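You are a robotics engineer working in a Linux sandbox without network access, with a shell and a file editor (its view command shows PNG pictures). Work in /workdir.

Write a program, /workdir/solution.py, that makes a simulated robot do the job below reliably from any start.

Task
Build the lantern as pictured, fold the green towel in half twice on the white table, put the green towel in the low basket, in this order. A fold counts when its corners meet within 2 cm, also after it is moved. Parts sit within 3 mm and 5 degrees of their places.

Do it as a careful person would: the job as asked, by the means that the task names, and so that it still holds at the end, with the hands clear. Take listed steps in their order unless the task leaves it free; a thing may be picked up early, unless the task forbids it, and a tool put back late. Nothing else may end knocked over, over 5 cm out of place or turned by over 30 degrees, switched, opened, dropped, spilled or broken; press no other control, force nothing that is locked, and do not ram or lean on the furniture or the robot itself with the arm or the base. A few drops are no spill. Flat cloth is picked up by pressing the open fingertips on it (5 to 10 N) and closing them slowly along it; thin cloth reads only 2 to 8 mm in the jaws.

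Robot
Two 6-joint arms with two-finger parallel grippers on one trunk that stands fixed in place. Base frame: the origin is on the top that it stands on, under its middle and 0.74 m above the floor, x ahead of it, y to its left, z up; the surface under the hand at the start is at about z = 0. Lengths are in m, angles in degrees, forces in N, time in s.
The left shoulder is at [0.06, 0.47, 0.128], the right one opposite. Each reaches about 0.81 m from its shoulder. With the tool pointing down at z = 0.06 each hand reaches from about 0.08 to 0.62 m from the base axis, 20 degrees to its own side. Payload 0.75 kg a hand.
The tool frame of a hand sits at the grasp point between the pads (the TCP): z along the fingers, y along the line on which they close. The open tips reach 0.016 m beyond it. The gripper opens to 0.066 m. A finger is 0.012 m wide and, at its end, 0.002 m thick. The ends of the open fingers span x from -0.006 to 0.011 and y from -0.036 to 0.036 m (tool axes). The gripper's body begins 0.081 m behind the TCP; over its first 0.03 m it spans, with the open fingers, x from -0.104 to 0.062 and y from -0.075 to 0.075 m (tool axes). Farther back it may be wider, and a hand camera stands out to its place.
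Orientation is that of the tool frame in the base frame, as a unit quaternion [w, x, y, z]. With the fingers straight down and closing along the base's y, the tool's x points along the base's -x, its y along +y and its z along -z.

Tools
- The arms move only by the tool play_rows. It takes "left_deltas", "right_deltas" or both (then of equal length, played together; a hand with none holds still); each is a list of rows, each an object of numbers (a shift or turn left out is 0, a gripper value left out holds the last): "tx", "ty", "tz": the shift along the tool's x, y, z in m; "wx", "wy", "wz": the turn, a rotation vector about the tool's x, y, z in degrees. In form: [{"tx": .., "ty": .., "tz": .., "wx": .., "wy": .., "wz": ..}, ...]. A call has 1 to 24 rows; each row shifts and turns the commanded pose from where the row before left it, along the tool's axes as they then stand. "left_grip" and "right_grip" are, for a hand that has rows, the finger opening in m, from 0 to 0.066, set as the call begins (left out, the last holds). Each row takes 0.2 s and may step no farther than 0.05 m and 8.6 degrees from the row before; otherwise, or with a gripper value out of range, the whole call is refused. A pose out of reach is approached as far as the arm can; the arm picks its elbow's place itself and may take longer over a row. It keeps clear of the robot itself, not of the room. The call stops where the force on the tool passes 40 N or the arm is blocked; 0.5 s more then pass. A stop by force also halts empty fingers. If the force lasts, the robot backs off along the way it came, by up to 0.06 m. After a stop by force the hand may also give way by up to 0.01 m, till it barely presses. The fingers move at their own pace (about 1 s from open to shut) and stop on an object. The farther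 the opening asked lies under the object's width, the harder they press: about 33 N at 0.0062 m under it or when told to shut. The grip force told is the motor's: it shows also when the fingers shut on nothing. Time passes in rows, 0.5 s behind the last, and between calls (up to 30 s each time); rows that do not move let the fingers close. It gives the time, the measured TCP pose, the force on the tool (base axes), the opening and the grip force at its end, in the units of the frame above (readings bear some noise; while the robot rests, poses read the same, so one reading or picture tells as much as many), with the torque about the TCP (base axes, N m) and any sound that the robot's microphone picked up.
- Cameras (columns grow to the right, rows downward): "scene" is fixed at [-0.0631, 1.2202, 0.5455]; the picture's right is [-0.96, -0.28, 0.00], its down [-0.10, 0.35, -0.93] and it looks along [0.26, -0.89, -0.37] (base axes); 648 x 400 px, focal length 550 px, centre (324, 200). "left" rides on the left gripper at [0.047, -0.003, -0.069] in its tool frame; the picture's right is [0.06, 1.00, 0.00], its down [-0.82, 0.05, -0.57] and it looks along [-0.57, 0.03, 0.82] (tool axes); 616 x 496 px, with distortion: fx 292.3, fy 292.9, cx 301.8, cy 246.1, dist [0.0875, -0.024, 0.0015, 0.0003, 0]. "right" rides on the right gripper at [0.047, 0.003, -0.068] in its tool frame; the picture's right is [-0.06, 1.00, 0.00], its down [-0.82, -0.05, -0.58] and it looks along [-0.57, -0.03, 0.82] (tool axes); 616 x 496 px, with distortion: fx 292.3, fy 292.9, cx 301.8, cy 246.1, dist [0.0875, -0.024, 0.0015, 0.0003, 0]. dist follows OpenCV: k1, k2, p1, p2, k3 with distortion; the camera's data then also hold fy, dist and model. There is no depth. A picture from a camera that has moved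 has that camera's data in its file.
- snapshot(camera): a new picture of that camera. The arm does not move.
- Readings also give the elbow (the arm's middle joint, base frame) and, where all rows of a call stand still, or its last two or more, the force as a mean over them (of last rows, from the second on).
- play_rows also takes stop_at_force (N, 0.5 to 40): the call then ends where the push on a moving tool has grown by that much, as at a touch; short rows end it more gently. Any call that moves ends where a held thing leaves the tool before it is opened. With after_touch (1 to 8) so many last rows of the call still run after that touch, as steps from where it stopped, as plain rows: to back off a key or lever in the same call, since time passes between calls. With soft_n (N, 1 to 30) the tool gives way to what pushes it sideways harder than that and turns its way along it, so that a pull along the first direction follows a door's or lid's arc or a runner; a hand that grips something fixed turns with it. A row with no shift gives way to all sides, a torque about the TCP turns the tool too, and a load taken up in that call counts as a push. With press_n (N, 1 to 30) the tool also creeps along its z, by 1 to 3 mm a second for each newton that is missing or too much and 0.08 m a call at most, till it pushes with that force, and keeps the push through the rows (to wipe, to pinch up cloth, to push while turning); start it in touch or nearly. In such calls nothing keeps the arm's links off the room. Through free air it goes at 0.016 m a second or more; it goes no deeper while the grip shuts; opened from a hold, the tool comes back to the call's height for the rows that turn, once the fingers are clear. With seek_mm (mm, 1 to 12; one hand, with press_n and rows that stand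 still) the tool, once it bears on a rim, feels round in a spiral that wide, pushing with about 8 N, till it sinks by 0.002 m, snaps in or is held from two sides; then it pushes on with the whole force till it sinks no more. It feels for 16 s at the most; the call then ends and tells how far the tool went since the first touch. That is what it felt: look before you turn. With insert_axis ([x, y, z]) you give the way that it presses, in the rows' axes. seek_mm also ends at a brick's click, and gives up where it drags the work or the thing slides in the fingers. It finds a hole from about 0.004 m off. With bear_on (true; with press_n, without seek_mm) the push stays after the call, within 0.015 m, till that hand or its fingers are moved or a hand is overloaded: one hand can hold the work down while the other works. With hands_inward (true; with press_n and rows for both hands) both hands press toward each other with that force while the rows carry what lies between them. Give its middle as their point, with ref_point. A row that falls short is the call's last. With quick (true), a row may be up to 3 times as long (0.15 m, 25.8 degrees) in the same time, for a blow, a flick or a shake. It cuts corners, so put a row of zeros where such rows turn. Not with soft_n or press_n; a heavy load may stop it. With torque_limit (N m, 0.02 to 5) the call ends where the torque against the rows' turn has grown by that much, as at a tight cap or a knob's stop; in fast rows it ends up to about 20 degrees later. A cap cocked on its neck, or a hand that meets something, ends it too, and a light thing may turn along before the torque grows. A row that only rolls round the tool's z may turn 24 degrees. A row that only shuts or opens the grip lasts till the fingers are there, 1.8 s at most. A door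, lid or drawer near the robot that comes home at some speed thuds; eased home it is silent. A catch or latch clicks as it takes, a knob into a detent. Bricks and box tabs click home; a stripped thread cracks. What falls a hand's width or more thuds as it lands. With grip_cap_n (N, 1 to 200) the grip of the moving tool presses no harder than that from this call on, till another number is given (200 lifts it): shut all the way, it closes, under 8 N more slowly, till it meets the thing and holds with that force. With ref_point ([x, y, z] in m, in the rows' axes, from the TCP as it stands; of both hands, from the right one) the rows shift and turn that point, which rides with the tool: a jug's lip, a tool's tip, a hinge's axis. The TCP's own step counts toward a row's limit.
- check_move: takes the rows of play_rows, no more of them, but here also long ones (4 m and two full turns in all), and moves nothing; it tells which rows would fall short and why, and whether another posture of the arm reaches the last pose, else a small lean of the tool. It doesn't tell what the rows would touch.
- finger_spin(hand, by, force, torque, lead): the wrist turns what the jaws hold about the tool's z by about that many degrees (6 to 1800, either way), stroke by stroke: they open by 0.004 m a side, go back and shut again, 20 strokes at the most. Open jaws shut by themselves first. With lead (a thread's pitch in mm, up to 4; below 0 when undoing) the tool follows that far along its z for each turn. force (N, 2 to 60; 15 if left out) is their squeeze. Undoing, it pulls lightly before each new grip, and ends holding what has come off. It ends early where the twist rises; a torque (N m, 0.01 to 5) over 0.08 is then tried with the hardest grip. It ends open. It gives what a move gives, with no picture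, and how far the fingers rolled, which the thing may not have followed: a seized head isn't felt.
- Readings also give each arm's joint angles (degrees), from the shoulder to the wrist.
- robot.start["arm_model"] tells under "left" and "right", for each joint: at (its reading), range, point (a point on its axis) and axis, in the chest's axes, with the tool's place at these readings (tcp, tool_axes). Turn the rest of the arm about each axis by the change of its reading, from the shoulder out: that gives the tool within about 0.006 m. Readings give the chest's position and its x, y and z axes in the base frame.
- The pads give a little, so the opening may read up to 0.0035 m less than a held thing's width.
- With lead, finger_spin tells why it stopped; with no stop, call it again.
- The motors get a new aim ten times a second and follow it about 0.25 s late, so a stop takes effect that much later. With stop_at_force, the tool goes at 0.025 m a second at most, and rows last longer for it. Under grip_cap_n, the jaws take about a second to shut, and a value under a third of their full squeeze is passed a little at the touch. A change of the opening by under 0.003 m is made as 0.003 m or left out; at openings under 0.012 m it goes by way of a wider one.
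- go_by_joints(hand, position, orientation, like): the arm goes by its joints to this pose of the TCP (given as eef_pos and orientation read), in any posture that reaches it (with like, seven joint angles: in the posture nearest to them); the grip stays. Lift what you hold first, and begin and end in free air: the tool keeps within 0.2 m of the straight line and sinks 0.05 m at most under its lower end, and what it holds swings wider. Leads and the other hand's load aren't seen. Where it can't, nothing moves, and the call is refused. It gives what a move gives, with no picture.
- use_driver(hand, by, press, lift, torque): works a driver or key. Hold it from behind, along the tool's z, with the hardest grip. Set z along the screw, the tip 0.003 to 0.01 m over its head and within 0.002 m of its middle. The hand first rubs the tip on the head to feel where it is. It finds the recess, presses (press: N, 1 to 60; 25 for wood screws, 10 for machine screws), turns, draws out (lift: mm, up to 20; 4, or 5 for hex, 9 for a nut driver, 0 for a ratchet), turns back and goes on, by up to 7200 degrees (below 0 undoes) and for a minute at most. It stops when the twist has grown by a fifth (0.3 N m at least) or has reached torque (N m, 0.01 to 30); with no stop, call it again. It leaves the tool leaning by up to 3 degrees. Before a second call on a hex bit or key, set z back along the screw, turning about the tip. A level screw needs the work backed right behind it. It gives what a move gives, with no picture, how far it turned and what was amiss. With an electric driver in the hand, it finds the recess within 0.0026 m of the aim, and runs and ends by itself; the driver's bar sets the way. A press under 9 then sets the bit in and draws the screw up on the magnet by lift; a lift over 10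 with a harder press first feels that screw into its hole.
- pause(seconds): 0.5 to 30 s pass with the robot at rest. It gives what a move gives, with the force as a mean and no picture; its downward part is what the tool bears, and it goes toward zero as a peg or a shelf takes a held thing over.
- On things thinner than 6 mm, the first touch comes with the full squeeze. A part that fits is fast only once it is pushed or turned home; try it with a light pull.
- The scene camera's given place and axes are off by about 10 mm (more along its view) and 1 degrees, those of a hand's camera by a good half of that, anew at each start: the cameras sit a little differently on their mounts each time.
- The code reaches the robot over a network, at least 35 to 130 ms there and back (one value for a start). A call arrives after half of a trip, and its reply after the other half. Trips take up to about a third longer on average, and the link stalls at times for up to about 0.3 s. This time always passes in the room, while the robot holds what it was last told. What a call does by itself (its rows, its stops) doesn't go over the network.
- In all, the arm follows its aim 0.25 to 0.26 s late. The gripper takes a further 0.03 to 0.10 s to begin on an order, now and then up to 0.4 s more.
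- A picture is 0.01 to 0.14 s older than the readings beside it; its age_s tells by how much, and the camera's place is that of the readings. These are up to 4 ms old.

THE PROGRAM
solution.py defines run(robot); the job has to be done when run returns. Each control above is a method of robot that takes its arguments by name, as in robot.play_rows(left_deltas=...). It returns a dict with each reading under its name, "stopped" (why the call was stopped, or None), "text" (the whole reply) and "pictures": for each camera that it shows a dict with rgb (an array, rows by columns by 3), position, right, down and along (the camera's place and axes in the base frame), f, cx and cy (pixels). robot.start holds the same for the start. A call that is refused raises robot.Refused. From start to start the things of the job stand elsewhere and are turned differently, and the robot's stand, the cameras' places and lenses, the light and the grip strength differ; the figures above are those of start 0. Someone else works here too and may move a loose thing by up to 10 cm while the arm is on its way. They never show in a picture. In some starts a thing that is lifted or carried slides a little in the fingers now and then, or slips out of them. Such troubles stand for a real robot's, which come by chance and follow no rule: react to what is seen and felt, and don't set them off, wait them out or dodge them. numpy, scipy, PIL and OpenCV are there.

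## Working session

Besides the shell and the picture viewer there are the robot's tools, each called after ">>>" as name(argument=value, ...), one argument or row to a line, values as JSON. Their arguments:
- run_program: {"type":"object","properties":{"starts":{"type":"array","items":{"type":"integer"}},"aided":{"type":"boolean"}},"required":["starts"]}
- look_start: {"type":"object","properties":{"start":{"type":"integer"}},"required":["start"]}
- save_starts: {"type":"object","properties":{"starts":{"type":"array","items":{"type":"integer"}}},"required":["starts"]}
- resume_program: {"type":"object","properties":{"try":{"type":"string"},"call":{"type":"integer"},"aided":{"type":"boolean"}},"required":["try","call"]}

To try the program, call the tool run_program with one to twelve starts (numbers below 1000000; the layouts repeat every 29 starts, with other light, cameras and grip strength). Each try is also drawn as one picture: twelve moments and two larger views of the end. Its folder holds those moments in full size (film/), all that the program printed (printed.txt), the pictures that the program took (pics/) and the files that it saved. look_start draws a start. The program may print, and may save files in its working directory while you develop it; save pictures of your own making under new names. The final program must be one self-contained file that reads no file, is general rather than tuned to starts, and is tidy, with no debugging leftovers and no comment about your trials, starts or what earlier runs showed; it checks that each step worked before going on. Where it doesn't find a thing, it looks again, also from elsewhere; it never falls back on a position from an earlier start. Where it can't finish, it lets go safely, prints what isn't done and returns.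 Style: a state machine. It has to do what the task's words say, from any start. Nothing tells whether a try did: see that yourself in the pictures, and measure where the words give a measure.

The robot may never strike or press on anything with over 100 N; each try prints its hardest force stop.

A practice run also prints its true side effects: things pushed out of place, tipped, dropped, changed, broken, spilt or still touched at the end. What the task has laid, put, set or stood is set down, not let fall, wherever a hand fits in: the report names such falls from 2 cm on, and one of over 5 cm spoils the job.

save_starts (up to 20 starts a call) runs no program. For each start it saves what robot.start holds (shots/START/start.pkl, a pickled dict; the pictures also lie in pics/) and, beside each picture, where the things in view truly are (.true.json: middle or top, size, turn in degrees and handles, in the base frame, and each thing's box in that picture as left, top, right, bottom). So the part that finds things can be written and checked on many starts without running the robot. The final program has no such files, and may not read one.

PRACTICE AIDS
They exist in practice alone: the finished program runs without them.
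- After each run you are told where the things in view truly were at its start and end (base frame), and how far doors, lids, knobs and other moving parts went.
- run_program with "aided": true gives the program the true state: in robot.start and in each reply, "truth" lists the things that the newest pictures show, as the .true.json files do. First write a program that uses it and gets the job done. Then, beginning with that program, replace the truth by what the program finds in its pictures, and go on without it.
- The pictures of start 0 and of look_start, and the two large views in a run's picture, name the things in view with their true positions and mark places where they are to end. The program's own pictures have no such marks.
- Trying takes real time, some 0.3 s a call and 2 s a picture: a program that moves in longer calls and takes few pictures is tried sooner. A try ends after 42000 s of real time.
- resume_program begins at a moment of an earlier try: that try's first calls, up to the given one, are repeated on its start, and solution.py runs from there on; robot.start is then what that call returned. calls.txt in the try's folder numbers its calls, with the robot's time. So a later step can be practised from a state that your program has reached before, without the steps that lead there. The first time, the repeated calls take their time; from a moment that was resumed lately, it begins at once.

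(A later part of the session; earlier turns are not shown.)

```bash
cd /workdir && cat src/30_arm.py src/60_cloth.py
```

```text
# ---------------------------------------------------------------- arms

UPPER_ARM, FOREARM, HAND = np.array([0.05955, 0.0, 0.3]), 0.3, 0.1998
JOINT_LIMITS = np.array([[-172, -100, 22, -100, 12, -170], [172, 67, 174, 100, 122, 170]])
FRICTION = np.array([0.17, 0.17, 0.4, 0.2, 0.22, 0.15])    # how far each joint trails its command, degrees
SHOULDER_FRICTION, SHOULDER_SAG = 1.1, 2.45                # more of it, and sag, for each metre of reach
STILL = dict.fromkeys(("tx", "ty", "tz", "wx", "wy", "wz"), 0.0)
OPEN = 0.066
TIPS = np.array([0.0025, 0.0, 0.016])                      # between the fingertips, tool frame


def tips_at(point, R):
    return Pose(point - R @ TIPS, R)


class Arm:
    """One arm: its kinematics, its calibration and its moves. Poses are true poses unless named otherwise."""

    def __init__(self, rig, side):
        self.rig, self.side = rig, side
        start = rig.robot.start
        self.shoulder = np.add(start["arm_model"][side]["point"][1], start["chest position"])
        self.errors = np.zeros(12)         # joint offsets; shift and turn of the hand on the wrist (mm, degrees)
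        self.tint = np.ones(3)             # the white table as this hand's camera shows it
        self.read(start)
        picture = start["pictures"][side]
        axes = Rotation.from_matrix(np.c_[picture["right"], picture["down"], picture["along"]]).as_matrix()
        self.mount = self.read_pose.inverse() * Pose(picture["position"], axes)
        self.restart()

    def read(self, reply):
        w, x, y, z = reply[self.side + "_orientation"]
        self.read_pose = Pose(reply[self.side + "_eef_pos"], Rotation.from_quat([x, y, z, w]).as_matrix())
        self.joints = self.solve(self.read_pose, stretch=True)
        self.opening = reply[self.side + "_gripper_width"]
        self.force = np.array(reply[self.side + "_ft_force"])

    def chain(self, joints):
        upper = about_z(joints[0]) @ about_y(joints[1])
        fore = upper @ about_y(joints[2])
        R = fore @ about_z(joints[3]) @ about_y(joints[4]) @ about_z(joints[5])
        return Pose(self.shoulder + upper @ UPPER_ARM + fore[:, 2] * FOREARM + R[:, 2] * HAND, R)

    def solve(self, pose, stretch=False):
        """Joint angles, elbow up, for a pose as the arm reads it; None beyond its reach."""
        wrist = pose.p - pose.R[:, 2] * HAND - self.shoulder
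        upper, skew = length(UPPER_ARM), np.arctan2(UPPER_ARM[0], UPPER_ARM[2])
        cosine = (wrist @ wrist - upper ** 2 - FOREARM ** 2) / (2 * upper * FOREARM)
        if abs(cosine) > 1 and not stretch:
            return None
        bend = np.arccos(np.clip(cosine, -1, 1))
        lift = (np.arctan2(length(wrist[:2]), wrist[2]) - skew
                - np.arctan2(FOREARM * np.sin(bend), upper + FOREARM * np.cos(bend)))
        waist, lift, elbow = heading(wrist), np.degrees(lift), np.degrees(bend + skew)
        M = (about_z(waist) @ about_y(lift + elbow)).T @ pose.R
        return np.array([waist, lift, elbow, heading(M[:, 2]), np.degrees(np.arccos(np.clip(M[2, 2], -1, 1))),
                         heading([-M[2, 0], M[2, 1]])])

    def true_pose(self, joints, errors=None):
        errors = self.errors if errors is None else errors
        return self.chain(joints + errors[:6]) * Pose.of(errors[6:])

    def joints_for(self, pose, margin=0.0):
        """The readings at which the hand truly has this pose; None where it cannot."""
        joints = self.solve(pose * Pose.of(self.errors[6:]).inverse())
        if joints is None:
            return None
        joints = joints - self.errors[:6]
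        return joints if (JOINT_LIMITS[0] + margin < joints).all() and (joints < JOINT_LIMITS[1] - margin).all() else None

    def reaches(self, *poses):
        return all(self.joints_for(pose) is not None for pose in poses)

    @property
    def pose(self):
        return self.true_pose(self.joints)

    @property
    def tips(self):
        return self.pose.outward(TIPS)

    @property
    def target(self):
        return self.true_pose(self.aim)

    def bearing(self, point):
        return heading(np.asarray(point)[:2] - self.shoulder[:2])

    def needs(self, pose):
        joints = self.joints_for(pose)
        if joints is None:
            raise Trouble(f"the {self.side} hand cannot reach {pose.p.round(3)}")
        return joints

    def swing(self, pose, pace=1.0, start=None):
        """Joint angles, row by row, of an arc about the shoulder to this pose."""
        start, goal = self.aim if start is None else start, self.needs(pose)
        first, last = (self.chain(np.r_[0, q[1:]]).p - self.shoulder for q in (start, goal))
        travel = length(last - first) + np.radians(abs(goal[0] - start[0])) * max(first[0], last[0])
        turn = np.abs(goal - start)
        spin = abs(goal[0] - start[0] - goal[5] + start[5]) + turn[3] + abs((goal - start)[[1, 2, 4]].sum())
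        count = int(max(travel / 0.04, spin / 7.5, turn.max() / 12) / pace) + 1
        path = []
        for share in np.linspace(0, 1, count + 1)[1:-1]:
            joints = start + (goal - start) * share
            place = self.shoulder + about_z(joints[0]) @ (first + (last - first) * share)
            path.append(self.solve(Pose(place, self.chain(joints).R), stretch=True))
        return path + [goal]

    def line(self, *poses, step=0.02, start=None):
        """Joint angles, row by row, of straight lines through these poses."""
        start, path = start or self.target, []
        for pose in poses:
            count = int(max(length(pose.p - start.p) / step, length(turn_of(start.R.T @ pose.R)) / 7.5)) + 1
            path += [self.needs(start.toward(pose, (i + 1) / count)) for i in range(count)]
            start = pose
        return path

    def rows_to(self, joints):
        """Rows to these joint angles; the command leads each joint by its friction."""
        reach = length((self.chain(joints).p - self.shoulder)[:2])
        friction = FRICTION + np.eye(6)[1] * SHOULDER_FRICTION * reach
        self.lead = np.clip(self.lead + 8 * (joints - self.aim), -friction, friction)
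        self.aim = joints
        start, goal = self.command, self.chain(joints + self.lead - np.eye(6)[1] * SHOULDER_SAG * (reach - 0.24))
        whole = start.inverse() * goal
        count = int(max(length(whole.p) / 0.049, length(turn_of(whole.R)) / 8.5)) + 1
        rows = []
        for i in range(count):
            pose = start.toward(goal, (i + 1) / count)
            step = self.command.inverse() * pose
            shift, turn = step.p.round(4), turn_of(step.R).round(2)       # as finely as the robot takes them
            rows.append(dict(zip(STILL, map(float, np.r_[shift, turn]))))
            self.command = self.command * Pose(shift, turned(turn))
        return rows

    def restart(self):
        """After a stop the robot's command starts afresh from where the hand is."""
        self.command, self.aim, self.lead, self.trust = self.read_pose, self.joints, np.zeros(6), 1.0

    def follow_press(self):
        """A call with a set push moves the command along the fingers, to somewhat beyond the touch."""
        along = self.read_pose.R[:, 2]
        self.command = self.command.shifted(along * ((self.read_pose.p - self.chain(self.aim).p) @ along + 0.01))
        self.aim, self.trust = self.joints, 1.0

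    def learn(self):
        """A hand that has come to rest off its aim in free air tells where the command really is."""
        aim = self.chain(self.aim)
        self.command = aim.toward(self.read_pose, self.trust) * aim.inverse() * self.command
        self.trust = max(0.5, self.trust * 0.7)

    def play(self, path, grip=None, **options):
        return self.rig.play({self: path}, {self: grip}, **options)

    def go(self, pose, grip=None, pace=1.0):
        return self.play(self.swing(pose, pace), grip)

    def move(self, *poses, step=0.02, **options):
        return self.play(self.line(*poses, step=step), **options)

    def hold_still(self, rows, grip=None, **options):
        return self.play([None] * rows, grip, free=False, **options)

    def above(self, pose, height):
        """The pose with the fingertips raised to this height, drawn in where the reach ends."""
        lifted = pose.shifted(UP * max(0.0, height - pose.outward(TIPS)[2]))
        for inward in np.arange(0, 0.2, 0.01) if lifted.p[2] > pose.p[2] else []:
            drawn_in = lifted.shifted(-direction(self.bearing(pose.p)) * inward)
            if self.reaches(drawn_in) and self.needs(drawn_in)[2] > 32:
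                return drawn_in
        return pose

    def rise(self, height):
        """Rows that bring the fingertips up to this height."""
        start = self.target
        top = self.above(start, height)
        return self.line(top, step=0.03) if top.p[2] > start.p[2] + 0.005 else []

    def travel(self, pose, height, grip=None):
        """Goes to a pose with the fingertips at least this high on the way."""
        above = self.above(pose, height)
        path = self.rise(height)
        path += self.swing(above, start=path[-1] if path else None)
        if above.p[2] > pose.p[2]:
            path += self.line(pose, step=0.025, start=above)
        return self.play(path, grip)

    def ease_down(self, pose, drop):
        """Rows that come straight down onto a pose; each joint ends from the same side every time."""
        top, start = pose.shifted(UP * drop), self.target
        path = self.line(start.shifted(UP * max(0.0, top.p[2] - start.p[2])), top, step=0.008)
        side = np.where(self.needs(pose) - path[-1] < -0.02, -1, 1)
        return path + [path[-1] - side * [0.3, 0, 0, 0.5, 0, 0], path[-1], path[-1]] + self.line(pose, step=0.002, start=top)

    def look(self):
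        return View(self.rig.robot.snapshot(camera=self.side)["pictures"][self.side], self)

    def get_to_know_camera(self, views):
        self.mount = find_mount(views, self.mount)
        self.tint = np.median([view.white / view.white[1] for view in views], axis=0)

    def viewpoint(self, place, spot, twist=0.0):
        """The hand at `place` with `spot` in the part of the picture that the fingers leave free."""
        sight = spot - place - UP * 0.06
        lean = np.degrees(np.arctan2(length(sight[:2]) + 0.04, -sight[2])) - 24
        return Pose(place, turned(unit(sight) * twist) @ hand_axes(heading(sight), lean))


class Rig:
    """Both arms and the calls that move them."""

    def __init__(self, robot):
        self.robot = robot
        self.left, self.right = Arm(self, "left"), Arm(self, "right")

    def play(self, paths, grips, free=True, **options):
        """Plays paths of joint angles together; None is a row that stands still."""
        todo = {arm: list(path) for arm, path in paths.items()}
        while any(todo.values()):
            rows = {arm: [] for arm in todo}
            while any(todo.values()) and max(map(len, rows.values())) < 21:
                for arm, path in todo.items():
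                    joints = path.pop(0) if path else None
                    rows[arm] += [STILL] if joints is None else arm.rows_to(joints)
                for some in rows.values():
                    some += [STILL] * (max(map(len, rows.values())) - len(some))
            call = {arm.side + "_deltas": some for arm, some in rows.items()}
            call.update({arm.side + "_grip": float(np.clip(grip, 0, OPEN)) for arm, grip in grips.items() if grip is not None})
            reply = self.robot.play_rows(**call, **options)
            self.left.read(reply)
            self.right.read(reply)
            cut_short = reply["stopped"] or any("out of reach" in key for key in reply)
            for arm in todo:
                if cut_short:
                    arm.restart()
                elif "press_n" in options:
                    arm.follow_press()
                elif free and not any(todo.values()):
                    arm.learn()
            if reply["stopped"] and "stop_at_force" not in options:
                raise Trouble(reply["stopped"].split(";")[0])
            if cut_short:
                break
        return reply


# ---------------------------------------------------------------- finding the towel and the basket

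LAYER = 0.005                              # what each layer of the towel adds to its height


def level(layers):
    """Height of the uppermost of so many layers."""
    return layers * LAYER - 0.002


def cloth_from_above(view, chart, z):
    """On a chart: how much each place looks like the towel, its brightness, and where the view shows it."""
    light, valid = view.from_above(chart, z)
    light = light * view.white / view.white[1] / view.arm.tint + 0.002
    green = np.log(light[..., 1] / light[..., 0]) + 0.5 * np.log(light[..., 1] / light[..., 2])
    return np.float32(np.clip((green - 0.15) / 0.25, 0, 1)), np.float32(np.log(light[..., 1] + 0.01)), np.float32(valid)


def slid(image, cells):
    """The image as it is so many cells farther on."""
    return cv2.warpAffine(image, np.float32([[1, 0, -cells[1]], [0, 1, -cells[0]]]), image.shape[::-1])


def line_mean(image, along, start, end):
    """The mean of an image along a line from each of its cells."""
    half = int(max(abs(start), abs(end))) + 1
    kernel = np.zeros((2 * half + 1, 2 * half + 1), np.float32)
    np.add.at(kernel, tuple(np.int32(np.round(half + np.outer(along[:2], np.linspace(start, end, 200))))), 1 / 200)
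    return cv2.filter2D(image, -1, kernel, borderType=cv2.BORDER_CONSTANT)


class Corner:
    """A corner of the cloth, with the heading from its tip into the cloth."""

    def __init__(self, tip, inward, score=0.0):
        self.tip, self.inward, self.score = np.array(tip, float), inward, score

    def inset(self, depth):
        return self.tip + direction(self.inward) * depth


def find_corner(view, guess, slack, uppermost=True, side_length=0.06):
    """The corner near a guess: that of the uppermost layer, whose edges cast thin shadows, or that of the outline."""
    step = MM if slack < 0.05 else 2 * MM
    chart = Chart(guess.tip - slack - side_length - 0.02, guess.tip + slack + side_length + 0.02, step)
    green, bright, valid = cloth_from_above(view, chart, guess.tip[2])
    scores, headings = [], []
    for side in (1, -1):
        angles, rays = guess.inward + side * 45 + np.arange(-24, 25, 3), []
        for angle in angles:
            along, out = direction(angle), direction(angle + side * 90) * MM / step
            greens, brights = (line_mean(image, along, -0.004 / step, 0.004 / step) for image in (green, bright))
            inside, outside = slid(greens, -2.5 * out), slid(greens, 2.5 * out)
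            edge = inside - outside
            if uppermost:
                shadow = slid(brights, 2 * out)
                depth = np.minimum(slid(brights, -2 * out), slid(brights, 11 * out) + 0.02) - shadow
                edge = 0.6 * edge + inside * outside * depth / (np.abs(depth) + 0.08)
            shown = np.float32(slid(valid, -6 * out) + slid(valid, 11 * out) > 1.99)
            total, count = (line_mean(np.float32(image), along, 0.003 / step, side_length / step) for image in (edge * shown, shown))
            rays.append(total / (count + 0.15) * 1.15 - 0.003 * abs(angle - angles.mean()))
        scores.append(np.max(rays, axis=0))
        headings.append(angles[np.argmax(rays, axis=0)])
    away = np.linalg.norm(chart.points(guess.tip[2]) - guess.tip, axis=2) / slack
    merit = np.where((away < 1) & (valid > 0), scores[0] + scores[1] + 0.5 * np.minimum(*scores) - 0.15 * away, -1)
    cell = np.unravel_index(merit.argmax(), merit.shape)
    score = min(scores[0][cell], scores[1][cell])
    note("corner", chart.place(cell) / MM, headings[0][cell], headings[1][cell], "%.2f %.2f" % (scores[0][cell], scores[1][cell]))
    if merit[cell] < 0 or score < 0.38:
        return None
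    return Corner(at_height(chart.place(cell), guess.tip[2]), (headings[0][cell] + headings[1][cell]) / 2, score)


class Spread:
    """The towel's outline in some views, and the four-sided figure that it fills or would fill if it lay open."""

    def __init__(self, views, z=level(1)):
        self.chart = chart = Chart((0.0, -0.62), (0.72, 0.62), 0.002)
        seen, green = np.zeros((2, *chart.shape))
        for view in views:
            cloth, _, valid = cloth_from_above(view, chart, z)
            weight = valid * (view.camera.p[2] / np.sum((chart.points() - view.camera.p) ** 2, axis=2)) ** 2
            seen, green = seen + weight, green + weight * cloth
        mask = cv2.morphologyEx(np.uint8(green > 0.5 * seen), cv2.MORPH_OPEN, disc(2))
        count, labels, stats, _ = cv2.connectedComponentsWithStats(mask)
        areas = stats[1:, cv2.CC_STAT_AREA] * chart.step ** 2
        if count < 2 or areas.max() < 0.01:
            raise Trouble("the towel is not in sight")
        self.mask, self.area = np.uint8(labels == areas.argmax() + 1), areas.max()
        cells = max(cv2.findContours(self.mask, cv2.RETR_EXTERNAL, cv2.CHAIN_APPROX_NONE)[0], key=len)[:, 0, ::-1]
        self.rim = chart.place(cells)
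        self.unseen = self.rim[cv2.erode(np.uint8(seen > 0), disc(3))[tuple(cells.T)] == 0]
        self.corners = self.four_sides(z)
        for corner in self.corners:
            outermost = self.rim[(self.rim @ direction(corner.inward)[:2]).argmin()]
            if self.flap(corner) is None and length(outermost - corner.tip[:2]) < 0.035:
                corner.tip = at_height(outermost, z) - direction(corner.inward) * 0.003

    def four_sides(self, z):
        """The corners in turn: near right, far right, far left, near left."""
        tangents = np.roll(self.rim, -6, 0) - np.roll(self.rim, 6, 0)
        facing = np.degrees(np.arctan2(tangents[:, 1], tangents[:, 0])) - 90
        turn = max(range(-44, 46), key=lambda t: np.exp(-(((facing - t + 45) % 90 - 45) / 8) ** 2).sum() * (1 - abs(t) / 200))
        sides = []
        for nominal in turn + np.array([180, 270, 0, 90]):
            lines = []
            for angle in nominal + np.arange(-18, 19):
                normal = direction(angle)[:2]
                offsets = self.rim[np.abs(wrapped(facing - angle)) < 25] @ normal
                support = (np.abs(offsets - offsets[:, None]) < 0.003).sum(1)
                lines += [(support.max(), angle, offsets[support == support.max()].mean())] if len(offsets) else []
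            if not lines:
                raise Trouble("the towel's outline has no four sides")
            sides.append(max(lines)[1:])
        return [Corner(at_height(np.linalg.solve([direction(a)[:2], direction(b)[:2]], [s, t]), z), a + wrapped(b - a) / 2 + 180)
                for (a, s), (b, t) in zip(sides, sides[1:] + sides[:1])]

    def flap(self, corner):
        """Where a corner should lie that has been turned over onto the towel; None if it lies out flat."""
        nearest = self.rim[np.linalg.norm(self.rim - corner.tip[:2], axis=1).argmin()]
        if length(nearest - corner.tip[:2]) < 0.025:
            return None
        crease = self.rim[np.linalg.norm(self.rim - nearest, axis=1) < 0.7 * length(nearest - corner.tip[:2])]
        normal = at_height(np.linalg.svd(crease - crease.mean(0), full_matrices=False)[2][1], 0)
        depth = (at_height(crease.mean(0), 0) - corner.tip) @ normal
        tip = corner.tip + normal * 2 * depth
        return Corner(at_height(tip, level(2)), 2 * heading(normal) + 180 - corner.inward)
```

```bash
cd /workdir && cat src/70_towel.py src/90_job.py dev/tw.py dev/e2.py dev/e3.py
```

```text
# ---------------------------------------------------------------- handling the towel

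STRADDLE = 0.066                           # opening at which the fingers stand on either side of a corner
INSET = 0.016                              # how far from its tip they take it


def within_reach(arm, tips, R):
    """The hand with its fingertips at a point, leaning away from the shoulder as far as that takes."""
    for lean in range(0, 46):
        pose = tips_at(tips, turned(direction(arm.bearing(tips) - 90) * lean) @ R)
        joints = arm.joints_for(pose)
        if joints is not None and joints[2] > 36:
            return pose
    raise Trouble(f"the {arm.side} hand cannot reach {tips.round(3)}")


def track(arm, stops, counts):
    """Rows that take the fingertips through these (point, axes) in so many rows each."""
    last, path = Pose(arm.target.outward(TIPS), arm.target.R), []
    for (point, R), count in zip(stops, counts):
        goal = Pose(point, within_reach(arm, point, R).R)
        between = [last.toward(goal, (i + 1) / count) for i in range(count)]
        path += [arm.needs(within_reach(arm, pose.p, pose.R)) for pose in between]
        last = goal
    return path


class Towel:
    def __init__(self, rig, lantern):
        self.rig, self.lantern = rig, lantern
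        self.spots = [np.array([0.35, 0.1, 0.0]), np.array([0.35, -0.2, 0.0])]

    def other(self, arm):
        return self.rig.right if arm is self.rig.left else self.rig.left

    def nearer_arm(self, point):
        return self.rig.left if point[1] > 0 else self.rig.right

    def safe_height(self, arm, goal):
        """How high the fingertips go on their way: over the lantern and the basket, or just over the towel."""
        return 0.07 if length((arm.tips - goal)[:2]) < 0.1 else 0.15

    def park(self, arm):
        bearing = -35 if arm is self.rig.left else 35
        pose = Pose(at_height(arm.shoulder + direction(bearing) * 0.2, 0.22), hand_axes(bearing))
        if length(arm.target.p - pose.p) > 0.02:
            arm.travel(pose, 0.15, OPEN)

    def camera_over(self, arm, spot, yaw, height, lean=0):
        """The hand with its camera at this height and the spot in the part of the picture that the fingers leave free."""
        for lean in range(lean, 50, 2):
            R = hand_axes(yaw, lean)
            eye = at_height(spot, height) - direction(yaw) * height * np.tan(np.radians(lean + 14))
            pose = Pose(eye - R @ arm.mount.p, R)
            if arm.reaches(pose) and arm.needs(pose)[2] > 34:
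                return pose
        raise Trouble(f"the {arm.side} hand cannot look at {spot.round(3)}")

    def look_at(self, spot):
        arm = self.nearer_arm(spot)
        self.park(self.other(arm))
        arm.travel(self.camera_over(arm, spot, arm.bearing(spot), 0.32), 0.15, OPEN)
        return arm.look()

    def look_over(self):
        """Looks till the towel's whole outline has been seen."""
        views = [self.look_at(spot) for spot in self.spots]
        for attempt in range(7):
            spread = Spread(views)
            if len(spread.unseen) < 8:
                note("spread", spread.area * 1e4, *[c.tip[:2] / MM for c in spread.corners])
                return spread
            crowd = (np.linalg.norm(spread.unseen[:, None] - spread.unseen, axis=2) < 0.1).sum(1)
            views.append(self.look_at(at_height(spread.unseen[crowd.argmax()], 0)))
        raise Trouble("the towel's outline is partly hidden")

    def way_to(self, arm, corner):
        """The hand's axes for a corner: the fingers close across it, and lean only along it."""
        ways = []
        for half_turn in (0, 180):
            for skew in range(-15, 16, 5):
                for lean in range(-20, 46, 2):
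                    R = hand_axes(corner.inward + half_turn + skew, lean)
                    joints = [arm.joints_for(tips_at(corner.inset(INSET) + UP * z, R), margin=5) for z in (0, 0.05)]
                    if all(q is not None and q[2] > 36 for q in joints):
                        ways.append((abs(lean) * (2 if lean < 0 else 1) + 1.5 * abs(skew) + half_turn / 10 + abs(joints[0][5]) / 10, R))
        if not ways:
            raise Trouble("a corner of the towel is out of reach")
        return min(ways, key=lambda way: way[0])[1]

    def touch(self, arm, point, R):
        """Lowers the fingertips till they rest on something near this point; gives their height."""
        arm.move(tips_at(point + UP * 0.02, R), step=0.012)
        for depth in np.arange(0.0, 0.016, 0.003):
            arm.move(tips_at(point - UP * depth, R), step=0.004, free=False)
            note("  touch", depth / MM, (arm.tips - point) / MM, arm.force)
            if arm.tips[2] > point[2] - depth + 0.0015:
                return arm.tips[2]
        raise Trouble("the fingers find no hold on the table")

    def drag(self, grip, across, shift, layers):
        """Slides the towel by pressing the open fingertips on it, side by side along the heading `across`."""
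        arm = self.nearer_arm(grip + shift / 2)
        self.park(self.other(arm))
        yaw = min((across + 90, across - 90), key=lambda angle: abs(wrapped(angle - arm.bearing(grip))))
        for lean in range(0, 46, 2):
            R = hand_axes(yaw, lean)
            if all(arm.reaches(pose) and arm.needs(pose)[2] > 36 for pose in
                   (tips_at(grip + way + UP * z, R) for way in (0, shift) for z in (0.0, 0.06))):
                break
        arm.travel(tips_at(at_height(grip, 0.05), R), 0.15, OPEN)
        height = self.touch(arm, at_height(grip, layers * LAYER), R) - 0.003
        arm.move(tips_at(at_height(grip, height), R), tips_at(at_height(grip + shift, height), R), step=0.008, free=False)
        note("dragged", arm.side, lean, (arm.tips - grip - shift) / MM, arm.force)
        arm.move(arm.target.shifted(UP * 0.05), step=0.01)

    def take(self, arm, corner, layers=1, slack=0.04, inset=INSET, opening=STRADDLE):
        """Takes the uppermost layers of a corner between the fingers; gives the corner as it lay."""
        for attempt in range(2):
            R = self.way_to(arm, corner)
            hover = tips_at(corner.inset(inset) + UP * 0.05, R)
            arm.travel(hover, self.safe_height(arm, hover.p), opening)
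            guess, corner = corner, find_corner(arm.look(), corner, slack)
            if corner is None:
                raise Trouble("a corner of the towel is not where it was")
            if length(corner.tip - guess.tip) < 0.025 and abs(corner.inward - guess.inward) < 15:
                break
        place, under = corner.inset(inset), corner.tip[2] + 0.002 - layers * LAYER
        touch, force = self.touch(arm, at_height(place, under), R), arm.force[2]
        pressed = arm.target.outward(TIPS)[2]
        for height in max(touch + 0.0015, under + 0.002) - np.array([0, 0.0015, 0.003]) if under > 0.002 else pressed - np.array([0, 0.002, 0.004]):
            arm.move(tips_at(at_height(place, height), R), step=0.002, free=False)
            shut = arm.tips
            arm.hold_still(6, grip=0)
            note("take", arm.side, "touch", touch / MM, force, "shut", (shut - at_height(place, 0)) / MM, "w", arm.opening / MM, "lean", 180 - Pose(R=R).tilt())
            if arm.opening > 0.002:
                return corner
            arm.play(arm.line(tips_at(at_height(place, touch + 0.012), R)) + [None] * 3, opening, free=False)
        raise Trouble("the fingers have missed the towel")

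    def release(self, *arms, opening=STRADDLE):
        self.rig.play({arm: [None] * 4 for arm in arms}, {arm: opening for arm in arms}, free=False)
        self.rig.play({arm: track(arm, [(arm.target.outward(TIPS) + UP * 0.05, arm.target.R)], [4]) for arm in arms}, {})

    def inspect(self, arm, corner, slack):
        """Looks at a corner of the fold from outside: the uppermost layer's corner, and that of the outline."""
        pose = self.camera_over(arm, corner.tip, corner.inward, 0.15, lean=14)
        arm.travel(pose, self.safe_height(arm, pose.p), OPEN)
        view = arm.look()
        lowest = Corner(at_height(corner.tip, level(1)), corner.inward)
        return find_corner(view, corner, slack), find_corner(view, lowest, slack, uppermost=False)

    def adjust(self, arm, top, bottom, layers):
        """Peels a corner back a little and lays it on the one below."""
        top = self.take(arm, top, layers)
        start, R = top.inset(INSET), arm.target.R
        height = np.clip(0.035 + 0.6 * length(bottom.tip - top.tip), 0.05, 0.09)
        arm.play(track(arm, [(start + direction(top.inward) * 0.2 * height + UP * height, R)], [5]))
        bottom = find_corner(arm.look(), bottom, 0.025, uppermost=False) or bottom
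        R = about_z(wrapped(bottom.inward - top.inward)) @ R
        arm.play(track(arm, [(at_height(bottom.inset(INSET), top.tip[2] + 0.004), R)], [7]), free=False)
        note("laid", (arm.tips - bottom.inset(INSET)) / MM, arm.force)


# ---------------------------------------------------------------- the job

class Job:
    """The state machine. Each state does one step and names the next; trouble leads to its fallback state."""

    FALLBACK = {"survey": "survey", "place_foot": "put_back", "pick_part": "put_back", "fit_part": "put_back",
                "check_part": "put_back", "put_back": "put_back"}
    PATIENCE = 10                          # setbacks allowed for one part or one fold

    def __init__(self, robot):
        self.rig = Rig(robot)
        self.lantern = Lantern(self.rig)
        self.state, self.setbacks = "survey", 0
        self.parts = list(PARTS)           # still to be put in place
        self.carried = False               # whether the part in turn has been over the lantern

    def step(self):
        try:
            self.state = getattr(self, self.state)()
        except (Trouble, self.rig.robot.Refused) as trouble:
            print(f"{self.state}: {trouble}")
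            self.setbacks += 4 if self.state == "survey" else 1
            self.state = self.FALLBACK[self.state] if self.setbacks <= self.PATIENCE else None

    def park(self, arm, bearing, reach=0.24):
        arm.travel(Pose(at_height(arm.shoulder + direction(bearing) * reach, 0.24), hand_axes(bearing)), 0.2, OPEN)

    def survey(self):
        self.park(self.rig.right, 40)
        self.lantern.survey()
        self.park(self.rig.left, 0)
        self.lantern.calibrate_other_arm(self.rig.right)
        self.park(self.rig.right, 40)
        return "place_foot"

    def next_part(self):
        self.parts.pop(0)
        self.setbacks, self.carried = 0, False
        return "pick_part" if self.parts else None

    def place_foot(self):
        site = self.lantern.site()
        if length((site - self.lantern.places[FOOT])[:2]) > 0.01:
            self.lantern.pick(FOOT)
            self.lantern.set_down(FOOT, site)
            if not self.lantern.find_foot(self.rig.left.look(), 0.006):
                raise Trouble("the foot does not stand where it was set down")
        return self.next_part()

    def pick_part(self):
        self.lantern.pick(self.parts[0])
        return "fit_part"

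    def fit_part(self):
        self.carried = True
        self.lantern.fit(self.parts[0])
        return "check_part"

    def check_part(self):
        self.carried = False
        if not self.lantern.is_seated(self.parts[0]):
            raise Trouble(f"the {self.parts[0].name} does not sit in its place")
        self.lantern.accept(self.parts[0])
        return self.next_part()

    def put_back(self):
        fallen = self.carried and not self.lantern.is_holding()
        self.lantern.put_back(self.parts[0])
        self.carried = fallen
        if self.lantern.foot_lost:
            self.lantern.look_for(FOOT)
        if self.parts[0] is FOOT:
            return "place_foot"
        return "check_part" if fallen else "pick_part"


def run(robot):
    job = Job(robot)
    while job.state:
        job.step()

def truth(job,tag,show=True):
    r=job.rig.robot.r.snapshot(camera='scene'); job.rig.robot.n+=1
    t=[x for x in r.get('truth') or [] if x['name']=='green towel']
    if not t: note(tag,'no truth'); return
    t=t[0]; c=np.array(t['own_corners']); f=lambda c:' '.join('%d,%d,%d'%tuple(np.round(p*1e3)) for p in c)
    note('TRUTH',tag,f(c),'| out',f(np.array(t['corners'])),'top',t['top_z']*1e3,'open %.2f'%t['lies_open']); return c
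def tints(job,run):
    import glob
    fs=sorted(glob.glob('/workdir/runs/%s*/v0*.pkl'%run))[:30]; ds=[pickle.load(open(f,'rb')) for f in fs]
    for a in (job.rig.left,job.rig.right):
        vs=[View(d['pic'],a) for d in [d for d in ds if d['side']==a.side][:10]]; a.tint=np.median([v.white/v.white[1] for v in vs],axis=0)
def experiment(f):
    def patch(job):
        if not hasattr(job,'towel'):
            tints(job,RESUME[0]); job.towel=Towel(job.rig,job.lantern.places[FOOT]); note('lantern',job.towel.lantern*1e3)
        def mark(tag):
            Pick(open('ck%03d.pkl'%job.rig.robot.n,'wb')).dump(job); note('== mark',tag,job.rig.robot.n)
        try: f(job,job.towel,job.rig.left,job.rig.right,mark)
        except Trouble as e: note('TROUBLE',e)
        job.state=None
    return patch
RESUME=('036_start107',200)
@experiment
def PATCH(job,T,L,R,mark):
    c=job.c; c[3].tip=np.array([0.188,0.187,0.003])
    T.park(R); far=T.take(L,job.f1); near=T.take(R,c[0]); truth(job,'taken'); mark('taken')
    u=unit(c[2].tip+c[3].tip-c[0].tip-c[1].tip); v=np.cross(u,UP); half=0.293/2-INSET/2**.5
    RL,RR=L.target.R,R.target.R
    mid=np.mean([k.tip for k in c],axis=0); end=(c[2].tip+c[3].tip)/2
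    an,af=mid-v*half-u*0.01,mid+v*half-u*0.01
    en=end-v*half-u*0.10; ef=end+v*half-u*0.06
    RL2=hand_axes(c[2].inward); RR2=hand_axes(heading(v))
    pl=track(L,[(at_height(af,0.19),RL2),(at_height(ef,0.02),RL2)],[12,9])
    pr=track(R,[(at_height(an,0.19),RR2),(at_height(en,0.04),RR2)],[12,9])
    for a,b in ((0,12),(12,21)):
        T.rig.play({L:pl[a:b],R:pr[a:b]},{},free=False); truth(job,'f%d'%b); note(L.tips*1e3,R.tips*1e3,L.opening*1e3,R.opening*1e3,L.force,R.force); L.look(); R.look()
    T.release(L,R); truth(job,'released'); mark('fold1')
    T.spots=[np.array([0.4,0.12,0]),np.array([0.28,0.1,0])]
    s=T.look_over(); job.c=s.corners; mark('spread')
RESUME=('034_start107',152)
@experiment
def PATCH(job,T,L,R,mark):
    s=T.look_over(); c=s.corners
    T.park(R)
    got=T.take(L,s.flap(c[3])); truth(job,'taken')
    m=unit(at_height(c[3].tip-got.tip,0)); h=length(c[3].tip-got.tip)/2; R0=L.target.R
    L.play(track(L,[(at_height((c[3].tip+got.tip)/2-m*0.015,h-0.025),R0),(at_height(c[3].tip-m*0.065,0.035),turned(direction(heading(m)+90)*15)@R0)],[6,7])); truth(job,'over')
    T.release(L); truth(job,'released'); mark('unfolded')
    s=T.look_over(); c=s.corners; mid=np.mean([k.tip for k in c],axis=0)
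    u=unit(c[2].tip+c[3].tip-c[0].tip-c[1].tip)
    T.drag((c[2].tip+c[3].tip)/2-u*0.03,heading(c[2].tip-c[3].tip),at_height([0.335,-0.015]-mid[:2],0),1); truth(job,'dragged')
    s=T.look_over(); job.c=s.corners; job.f1=s.flap(s.corners[1]); mark('spread2')
```

```bash
cd /workdir && cat src/50_lantern.py
```

```text
# ---------------------------------------------------------------- building the lantern

SEAT = {FOOT: 0.0, CUP: 0.024, TEALIGHT: 0.0287, GLASS: 0.024, BAND: 0.024, CROWN: 0.088}    # above the table
MOUTH = {FOOT: 0.0, CUP: 0.030, TEALIGHT: 0.038, GLASS: 0.030, BAND: 0.094, CROWN: 0.094}   # where it enters
# Where the fingertips take each part: how far ahead of them its axis is, their height on it and its width there.
# The band is wider than the jaws open, so it is taken by a chord.
GRIP = {FOOT: (0.0, 0.025, 0.055), CUP: (0.0, 0.008, 0.045), TEALIGHT: (0.0, 0.010, 0.038),
        GLASS: (0.0, 0.050, 0.062), BAND: (0.019, 0.003, 0.065), CROWN: (0.0, 0.008, 0.064)}
BAND_SQUEEZE = 0.0626                                      # a harder grip would shoot it out of the jaws
CLEAR_HEIGHT = 0.135

# Looks over the left arm's side of the table: bearing, reach, height, yaw from the bearing, lean.
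SURVEY = [(-35, 0.33, 0.23, 0, 15), (-65, 0.33, 0.23, 0, 10), (-75, 0.17, 0.22, -15, -3), (-35, 0.16, 0.22, 0, -3),
          (5, 0.17, 0.22, 10, -3), (0, 0.33, 0.23, 0, 15), (-5, 0.36, 0.21, -75, 10), (-25, 0.44, 0.20, -110, 5),
          (-55, 0.42, 0.20, 80, 10), (-65, 0.30, 0.19, 60, 20)]
SURVEY_AGAIN = [(-45, 0.42, 0.2, 20, 10), (-20, 0.42, 0.2, 0, 10), (5, 0.42, 0.2, 10, 10), (25, 0.28, 0.22, 0, 5),
                (-15, 0.25, 0.2, 30, 0), (-55, 0.24, 0.2, -30, 0), (-70, 0.38, 0.2, -50, 5), (-80, 0.26, 0.2, -45, 5),
                (-40, 0.30, 0.2, 150, 0), (-60, 0.44, 0.2, 0, 5)]


def hand_hull(opening):
    """Points on the outside of the hand, tool frame."""
    half = opening / 2 / MM
    fingers = [(x + (x - 2.5) * share * 1.3, side * (half + 3 + 19 * share), 16 - 44 * share)
               for x in (-6, 2.5, 11) for side in (1, -1) for share in (0, 0.25, 0.5, 1, 1.5)]
    body = [(x, y, -81) for x in (-35, 0, 35) for y in (-75, -40, 0, 40, 75)]
    ends = [(x, y, z) for x, z in ((-104, -81), (-70, -81), (45, -52), (66, -62)) for y in (-25, 0, 25)]
    return np.array(fingers + body + ends) * MM


def clearance(points, posts):
    """Least distance of points from upright posts (x, y, radius, height)."""
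    aside = np.linalg.norm(points[:, None, :2] - posts[:, :2], axis=2) - posts[:, 2]
    above = points[:, 2:] - posts[:, 3]
    return np.where((aside > 0) & (above > 0), np.hypot(aside, above), np.maximum(aside, above)).min()


class Lantern:
    """The left arm's work: it finds the parts and fits them together one by one."""

    def __init__(self, rig):
        self.rig, self.arm = rig, rig.left
        self.places = {}                   # where each loose part, and the foot, stands
        self.fitted = []                   # parts that sit on the foot
        self.views, self.ground = [], None
        self.held = None                   # pose of the part in the hand, tool frame
        self.taken_at = None               # the hand's pose when it took that part
        self.width, self.lean, self.tries = 0.0, 0.0, 0
        self.foot_lost = False

    def stack(self, foot=None):
        foot = self.places[FOOT] if foot is None else foot
        return {shape: Pose(foot + UP * SEAT[shape]) for shape in [FOOT] + self.fitted}

    def standing(self, but=None):
        things = {**{shape: Pose(place) for shape, place in self.places.items()}, **self.stack()}
        return {shape: pose for shape, pose in things.items() if shape is not but}

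    def look_around(self, stations):
        views = []
        for bearing, reach, height, yaw, lean in stations:
            place = at_height(self.arm.shoulder + direction(bearing) * reach, height)
            self.arm.travel(Pose(place, hand_axes(bearing + yaw, lean)), CLEAR_HEIGHT, OPEN)
            views.append(self.arm.look())
        return views

    def sightings_in(self, views, slack):
        for view in views:
            view.place()
        found = [sight(view, shape, Pose(place), self.standing(but=shape), slack, least=0.72)
                 for view in views for shape, place in self.places.items()]
        return [s for s in found if s and s.extent > 0.4 and colour_fits(s)]

    def survey(self):
        """Finds all parts and calibrates the left arm on them."""
        views = self.look_around(SURVEY)
        self.arm.get_to_know_camera(views)
        for slack, stations in ((0.06, []), (0.015, []), (0.015, SURVEY_AGAIN)):
            views += self.look_around(stations)
            for view in views:
                view.place()
            sightings = agreed([s for view in views for s in spot_parts(view, PARTS, slack)], 1.2 * slack)
            if len(sightings) < 6:
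                raise Trouble("hardly any of the lantern's parts are in sight")
            self.places = calibrate([self.arm], sightings, {})
            if slack < 0.05 and len(self.places) == len(PARTS):
                self.views = views
                return
        raise Trouble("some of the lantern's parts are not in sight")

    def calibrate_other_arm(self, arm):
        """The right arm looks at the same parts, so that both arms agree on where things are."""
        nearest = sorted(self.places.values(), key=lambda place: place[1])
        views = []
        for i, (bearing, reach, height, twist) in enumerate([(55, 0.33, 0.25, 0), (70, 0.45, 0.17, -35), (62, 0.56, 0.24, 35),
                                                             (50, 0.52, 0.27, -30), (72, 0.55, 0.16, 30), (65, 0.42, 0.30, 0),
                                                             (75, 0.28, 0.16, 30)]):
            place = at_height(arm.shoulder + direction(bearing) * reach, height)
            pose = arm.viewpoint(place, nearest[i % 3], twist)
            if arm.reaches(pose):
                arm.go(pose, OPEN)
                views.append(arm.look())
        arm.get_to_know_camera(views)
        for view in views:
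            view.place()
        sightings = [s for view in views for s in spot_parts(view, PARTS, 0.08)]
        sightings = [s for s in sightings if length(s.pose.p - self.places[s.shape]) < 0.11]
        if len(sightings) < 3:
            raise Trouble("the right hand does not see the lantern's parts")
        calibrate([arm], sightings, self.places)
        sightings = self.sightings_in(self.views + views, 0.01)
        self.places.update(calibrate([self.arm, arm], sightings, {}))
        for view in self.views:
            view.place()
        self.ground = Ground(self.views, self.places, self.arm.shoulder)

    def gripping(self, shape, place, yaw, lean):
        """The hand's pose when it holds the part that stands at `place`."""
        ahead, height, _ = GRIP[shape]
        height += 0.004 * np.sin(np.radians(abs(lean)))
        return tips_at(place - direction(yaw) * ahead + UP * height, hand_axes(yaw, lean))

    def opening_for(self, shape):
        return min(OPEN, GRIP[shape][2] + 0.012)

    def best_way(self, shape, place, leans, headroom=0.06):
        """The yaw and lean at which the hand takes a part at `place` with the most room around it."""
        posts = [(*pose.p[:2], other.radius, pose.p[2] + other.height) for other, pose in self.standing(but=shape).items()
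                 if length((pose.p - place)[:2]) > 0.01]
        base = self.arm.shoulder[:2]
        posts = np.array(posts + [(*base, 0.11, 0.012), (*base, 0.06, 0.2), (0, 0, 0.05, 0.5)])
        hull, bearing = hand_hull(self.opening_for(shape)), self.arm.bearing(place)
        best_lean, widest = (-10, 160) if shape is BAND else (0, 130)
        ways = []
        for lean in leans:
            for turn in np.arange(-widest, widest, 10) + 3.7 * self.tries % 10:
                pose = self.gripping(shape, place, bearing + turn, lean)
                joints = [self.arm.joints_for(p, margin=5) for p in (pose, pose.shifted(UP * headroom))]
                if all(q is not None and q[2] > 36 for q in joints):
                    points = pose.outward(hull)
                    room = min(clearance(points, posts), 0.02) + min(self.ground.chart.lookup(self.ground.room, points).min(), 0.02) / 2
                    awkward = 0.04 * abs(turn) + (0.7 if shape is BAND else 0.5 if lean < 0 else 0.2) * abs(lean - best_lean)
                    ways.append((room / MM - awkward, bearing + turn, lean))
        if not ways:
            raise Trouble(f"the {shape.name} is out of reach")
        return max(ways)[1:]

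    def find_foot(self, view, slack, in_hand=None):
        """Sights the foot under the parts that sit on it; a large slack searches the table round about."""
        def others(foot):
            things = {**self.standing(), **self.stack(foot), **(in_hand or {})}
            return {shape: pose for shape, pose in things.items() if shape is not FOOT}

        place = self.places[FOOT]
        if slack > 0.02 and len(Outline(view, FOOT, Pose(place), others(place)).points) >= 14:
            shifts = Chart((-slack, -slack), (slack, slack), 0.003).points().reshape(-1, 3)
            place = best_shift(view, FOOT, Pose(place), others(place), shifts, 0.003).p
        found = sight(view, FOOT, Pose(place), others(place), min(slack, 0.012), least=0.75)
        if found and found.extent > 0.2 and abs(found.pose.p[2]) < 0.006:
            self.places[FOOT], self.foot_lost = found.pose.p, False
            note("foot", found.pose.p / MM, found)
            return True
        return False

    def look_for(self, shape):
        """Looks for a part that is not where it was: from near by, then from all over."""
        arm, was = self.arm, self.places[shape]
        stations = sorted(SURVEY + SURVEY_AGAIN, key=lambda s: length(
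            (arm.shoulder + direction(s[0]) * s[1] + direction(s[0] + s[3]) * 0.08 - was)[:2]))
        for station in stations:
            view, = self.look_around([station])
            found = [s for s in spot_parts(view, PARTS, 0.012) if s.shape is shape]
            if found:
                self.places[shape] = at_height(found[0].pose.p, 0)
            if self.find_foot(view, 0.12) if shape is FOOT else found:
                return
        raise Trouble(f"the {shape.name} is not in sight")

    def carrying_height(self, shape, goal):
        """How high the fingertips go on the way: only as high as it takes, in case the part should slip."""
        way = np.linspace(self.arm.tips[:2], goal[:2], 12)
        tops = [pose.p[2] + other.height for other, pose in self.standing(but=shape).items()
                if np.linalg.norm(way - pose.p[:2], axis=1).min() < 0.17]
        return max(tops + [0.02]) + 0.022 + GRIP[shape][1]

    def site(self):
        """Where to build: a spot with room round it, in easy reach and well away from the towel."""
        spots = self.ground.chart.points().reshape(-1, 3)
        reach = np.linalg.norm(spots[:, :2] - self.arm.shoulder[:2], axis=1)
        gaps = np.min([np.linalg.norm(spots - place, axis=1) - shape.radius
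                       for shape, place in self.places.items() if shape is not FOOT], axis=0) - FOOT.radius
        room = self.ground.room.ravel()
        merit = (2 * np.minimum(gaps, 0.045) + np.minimum(spots[:, 1] - self.ground.towel_side, 0.24) + 0.5 * np.minimum(room, 0.12)
                 - 0.3 * np.maximum(np.abs(reach - 0.32) - 0.05, 0))
        staying = np.linalg.norm(spots - self.places[FOOT], axis=1) < 0.005
        usable = (gaps > 0.015) & (room > 0.06) & (self.ground.bare_room.ravel() > 0.03) & (0.2 < reach) & (reach < 0.45)
        return spots[np.where(staying, merit + 0.015, np.where(usable, merit, -1)).argmax()]

    def pick(self, shape):
        arm, place = self.arm, self.places[shape]
        level = place[2] if place[2] > 0.01 else 0.0
        self.tries += 1
        yaw, self.lean = self.best_way(shape, place, range(-20, 36, 5))
        back = -direction(yaw) * (0.005 if shape is BAND else 0.0)       # the band is nudged into the jaws
        over = UP * (shape.height - GRIP[shape][1] + 0.004)
        lookout = self.gripping(shape, place + over, yaw, self.lean) * Pose([0.012, 0, -0.045])
        arm.travel(lookout, CLEAR_HEIGHT, self.opening_for(shape))
        for slack in (0.012, 0.003):
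            found = sight(arm.look(), shape, Pose(place), self.standing(but=shape), slack, least=0.55)
            if not found:
                self.look_for(shape)
                raise Trouble(f"the {shape.name} has been moved")
            ray = found.pose.p - found.view.camera.p
            place = found.pose.p + ray * (np.clip(found.pose.p[2], level - 0.002, level + 0.004) - found.pose.p[2]) / ray[2]
            hover = self.gripping(shape, place + over + back, yaw, self.lean)
            note("pick", shape.name, yaw, self.lean, place / MM, found)
            for attempt in range(6):
                miss = (hover.outward(TIPS) - arm.tips) @ about_z(yaw)
                if length(miss) < 0.002 and abs(miss[1]) < max(0.0005, (self.opening_for(shape) - GRIP[shape][2]) / 5):
                    break
                arm.play(arm.ease_down(hover, 0.005))
                if slack > 0.01:
                    break
        self.places[shape] = place
        grip = self.gripping(shape, place, yaw, self.lean)
        arm.move(grip.shifted(back), grip.shifted(-1.4 * back), step=0.003, free=False)
        for attempt in range(3):
            high = arm.tips[2] - grip.outward(TIPS)[2]
            if abs(high) < 0.001:
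                break
            if high > 0.005:
                raise Trouble(f"a finger has come down on the {shape.name}")
            arm.move(arm.target.shifted(-UP * high), step=0.001, free=False)
        if shape is BAND:
            place = self.places[BAND] = at_height(arm.tips + direction(yaw) * GRIP[BAND][0], place[2])
        arm.hold_still(5, grip=BAND_SQUEEZE if shape is BAND else 0)
        self.held, self.taken_at, self.width = arm.pose.inverse() * Pose(place), arm.target, arm.opening
        note("gripped", arm.opening / MM, (arm.pose.p - arm.target.p) / MM, arm.force)
        if abs(arm.opening - GRIP[shape][2]) > (0.0008 if shape is BAND else 0.005):
            raise Trouble(f"the fingers have missed the {shape.name}")
        arm.move(arm.target.shifted(UP * 0.04), step=0.01)
        self.measure_held(shape, arm.look(), 0.005)

    def is_holding(self):
        least = BAND_SQUEEZE + 0.0006 if self.width > BAND_SQUEEZE + 0.0015 else max(0.03, self.width - 0.003)
        return self.held is not None and least < self.arm.opening < self.width + 0.002

    def measure_held(self, shape, view, slack=0.004):
        found = sight(view, shape, view.tool * self.held, self.standing(but=shape), slack, lean=1.5, least=0.5)
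        if not found or not self.is_holding():
            raise Trouble(f"the {shape.name} is not held as it should be")
        self.held = view.tool.inverse() * found.pose
        note("held", self.held.p / MM, found.pose.R[:2, 2] * 57.3, found, self.arm.opening / MM)

    def measure_seat(self, shape, view, slack):
        """The lantern's axis at table level, from the outlines of the foot and the glass; None if neither shows."""
        in_hand = {shape: view.tool * self.held}
        seen = self.find_foot(view, slack, in_hand)
        found = [self.places[FOOT]] if seen else []
        foot, things = self.places[FOOT], {**self.standing(), **in_hand}
        glass = GLASS in self.fitted and sight(view, GLASS, things.pop(GLASS), things, least=0.6)
        if glass and glass.extent > 0.2:
            ray = glass.pose.outward(UP * GLASS.height) - view.camera.p
            rim = view.camera.p + ray * (foot[2] + SEAT[GLASS] + GLASS.height - view.camera.p[2]) / ray[2]
            note("glass", rim / MM, glass)
            if length((rim - foot)[:2]) < 0.004:
                found.append(at_height(rim, foot[2]))
        return np.mean(found, axis=0) if found else None

    def upright(self, yaw):
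        """The hand's axes that have the held part upright."""
        R = hand_axes(yaw, self.lean)
        return turned(np.degrees(np.cross(R @ self.held.R[:, 2], UP))) @ R

    def holding_at(self, place, R):
        return Pose(place - R @ self.held.p, R)

    def let_go(self, shape):
        arm = self.arm
        start = arm.target.shifted(UP * np.clip(arm.pose.p[2] - arm.target.p[2], 0.0, 0.01))
        if length(start.p - arm.target.p) > 0.001:
            arm.move(start.shifted(-UP * 0.0005), free=False)
        for attempt in range(3):
            arm.hold_still(3, grip=self.opening_for(shape))
            if arm.opening > self.opening_for(shape) - (0.0005 if shape is BAND else 0.003):
                break
            arm.hold_still(2, grip=arm.opening - 0.005)        # the gripper ignores an order that changes too little
        self.held = None
        away = -unit(at_height(start.R[:, 2] - start.R[:, 0], 0))
        if shape is BAND:
            start = start.shifted(away * 0.025 + UP * 0.002)
        arm.move(start, start.shifted(UP * 0.02), start.shifted(UP * 0.05 + away * 0.001 * max(self.lean, 0)), step=0.006)

    def put_back(self, shape):
        """Frees the hand; a part that it still holds goes back where it was taken."""
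        arm = self.arm
        arm.hold_still(1)
        if self.is_holding() and length(arm.target.p - self.taken_at.p) > 0.003:
            arm.travel(self.taken_at.shifted(UP * 0.02), self.carrying_height(shape, self.taken_at.p))
            arm.move(self.taken_at, step=0.004, free=False)
        self.let_go(shape)

    def set_down(self, shape, place):
        arm = self.arm
        R = self.upright(self.best_way(shape, place, [self.lean])[0])
        arm.travel(self.holding_at(place + UP * 0.02, R), self.carrying_height(shape, place))
        self.measure_held(shape, arm.look())
        arm.move(self.holding_at(place - UP * 0.003, R), step=0.003, free=False)
        self.places[shape] = at_height((arm.pose * self.held).p, 0)
        self.let_go(shape)

    def lookouts(self, shape, view):
        """Poses near that of the view from which the foot should show beside the held part, the best first."""
        rated = []
        for shift in Chart((-0.12, -0.12), (0.13, 0.13), 0.06).points(0.05).reshape(-1, 3):
            pose = view.tool.shifted(shift)
            if self.arm.reaches(pose) and self.ground.chart.lookup(self.ground.room, pose.p[None]) > 0.08:
                things = {**self.stack(self.places[FOOT] - shift), shape: view.tool * self.held}
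                outline = Outline(view, FOOT, things.pop(FOOT), things)
                shown = view.shows(outline.pixels).sum() if len(outline.pixels) else 0
                rated.append((shown / outline.whole - 1.5 * length(shift), pose))
        return [pose for _, pose in sorted(rated, key=lambda entry: -entry[0])[:4]]

    def carry_to_lantern(self, shape):
        """Brings the held part over the lantern, also if that has been moved; gives the hand's yaw and the axis."""
        arm = self.arm
        top = max(SEAT[other] + other.height for other in self.stack())
        for attempt in range(3):
            foot = self.places[FOOT]
            yaw, _ = self.best_way(shape, foot + UP * SEAT[shape], [self.lean], top + 0.03 - SEAT[shape])
            over = self.holding_at(foot + UP * (top + 0.02), self.upright(yaw))
            arm.travel(over, self.carrying_height(shape, foot))
            view = arm.look()
            self.measure_held(shape, view)
            if self.find_foot(view, 0.012, {shape: view.tool * self.held}):
                return yaw, self.places[FOOT]
            for lookout in self.lookouts(shape, view):
                arm.go(lookout)
                view = arm.look()
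                if self.find_foot(view, 0.12, {shape: view.tool * self.held}):
                    break
            else:
                break
            if length(self.places[FOOT] - foot) < 0.01:
                return yaw, self.places[FOOT]
        self.foot_lost = True
        raise Trouble("the foot is not where it was")

    def fit(self, shape):
        """Pecks at the seat, in a widening search, till the part goes in; then lowers it home."""
        arm = self.arm
        yaw, axis = self.carry_to_lantern(shape)
        top = max(SEAT[other] + other.height for other in self.stack())
        nudge = np.zeros(3)

        def height():
            return (arm.pose * self.held).p[2] - axis[2]

        for attempt in range(12):
            R = self.upright(yaw)
            arm.play(arm.ease_down(self.holding_at(axis + nudge + UP * max(top, MOUTH[shape] + 0.004), R), 0.005))
            view = arm.look()
            self.measure_held(shape, view)
            nudge = 0.5 * nudge - 0.6 * at_height((arm.pose * self.held).p - axis, 0)
            measured = self.measure_seat(shape, view, 0.003)
            axis = axis if measured is None else measured
            aim = axis + nudge + direction(137.5 * attempt) * 0.0008 * np.sqrt(max(0, attempt - 1))
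            arm.play(arm.ease_down(self.holding_at(aim + UP * (MOUTH[shape] - 0.005), R), 0.010), free=False)
            note("peck", ((arm.pose * self.held).p - axis - UP * MOUTH[shape]) / MM, arm.force)
            if height() > MOUTH[shape] - 0.002:
                continue
            for depth in (0.004, 0.007):
                arm.move(self.holding_at(aim + UP * (SEAT[shape] - depth), R), step=0.003, free=False)
                note("down", ((arm.pose * self.held).p - axis - UP * SEAT[shape]) / MM, arm.force, arm.opening / MM)
                if height() > SEAT[shape] - depth + 0.0015:
                    break
            else:
                self.foot_lost = True
                raise Trouble(f"the {shape.name} meets no seat")
            if not self.is_holding():
                raise Trouble(f"the {shape.name} has slipped")
            if height() < SEAT[shape] + 0.0015:
                self.let_go(shape)
                return
        raise Trouble(f"the {shape.name} does not go in")

    def band_shows(self, view):
        """Whether the lower end of the glass, seen from the side, is covered by something dark."""
        foot = self.places[FOOT]
        spokes = np.array([direction(heading(view.camera.p - foot) + angle) for angle in range(-50, 51, 5)])
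        band, glass = (np.median([sample(view.light, view.project(foot + spokes * radius + UP * (SEAT[BAND] + z)))[:, 0] for z in heights])
                       for radius, heights in ((BAND.radius, (0.012, 0.014)), (GLASS.radius, (0.024, 0.03))))
        note("band", band * 100, glass * 100)
        return band < 0.5 * glass

    def is_seated(self, shape):
        """Looks whether the part sits in its place; one that lies askew on the lantern is noted as loose there."""
        arm = self.arm
        for turn in (None, 0, 50, -50):
            if turn is not None:
                yaw = arm.bearing(self.places[FOOT]) + turn
                back, height = (0.11, 0.09) if shape is BAND else (0.05, 0.15)
                pose = arm.viewpoint(self.places[FOOT] - direction(yaw) * back + UP * height, self.places[FOOT] + UP * SEAT[shape])
                if not arm.reaches(pose, pose.shifted(UP * 0.06)):
                    continue
                arm.travel(pose, CLEAR_HEIGHT)
            elif shape is BAND:
                continue
            view = arm.look()
            if not self.find_foot(view, 0.006, {shape: Pose(self.places[FOOT] + UP * SEAT[shape])}):
                continue
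            if shape is BAND:
                return self.band_shows(view)
            seat = self.places[FOOT] + UP * SEAT[shape]
            found = sight(view, shape, Pose(seat), self.standing(but=shape), 0.004, lean=3, least=0.65)
            note("after", found and (found.pose.p - seat) / MM, found and found.pose.tilt(), found)
            if found and found.extent > 0.3 and found.pose.p[2] > seat[2] - 0.003 and (shape is GLASS or colour_fits(found)):
                if length((found.pose.p - seat)[:2]) < 0.004 and found.pose.p[2] < seat[2] + 0.0025 and found.pose.tilt() < 4:
                    return True
                if turn is not None:
                    self.places[shape] = found.pose.p
                    return False
        return False

    def accept(self, shape):
        self.fitted.append(shape)
        del self.places[shape]
```

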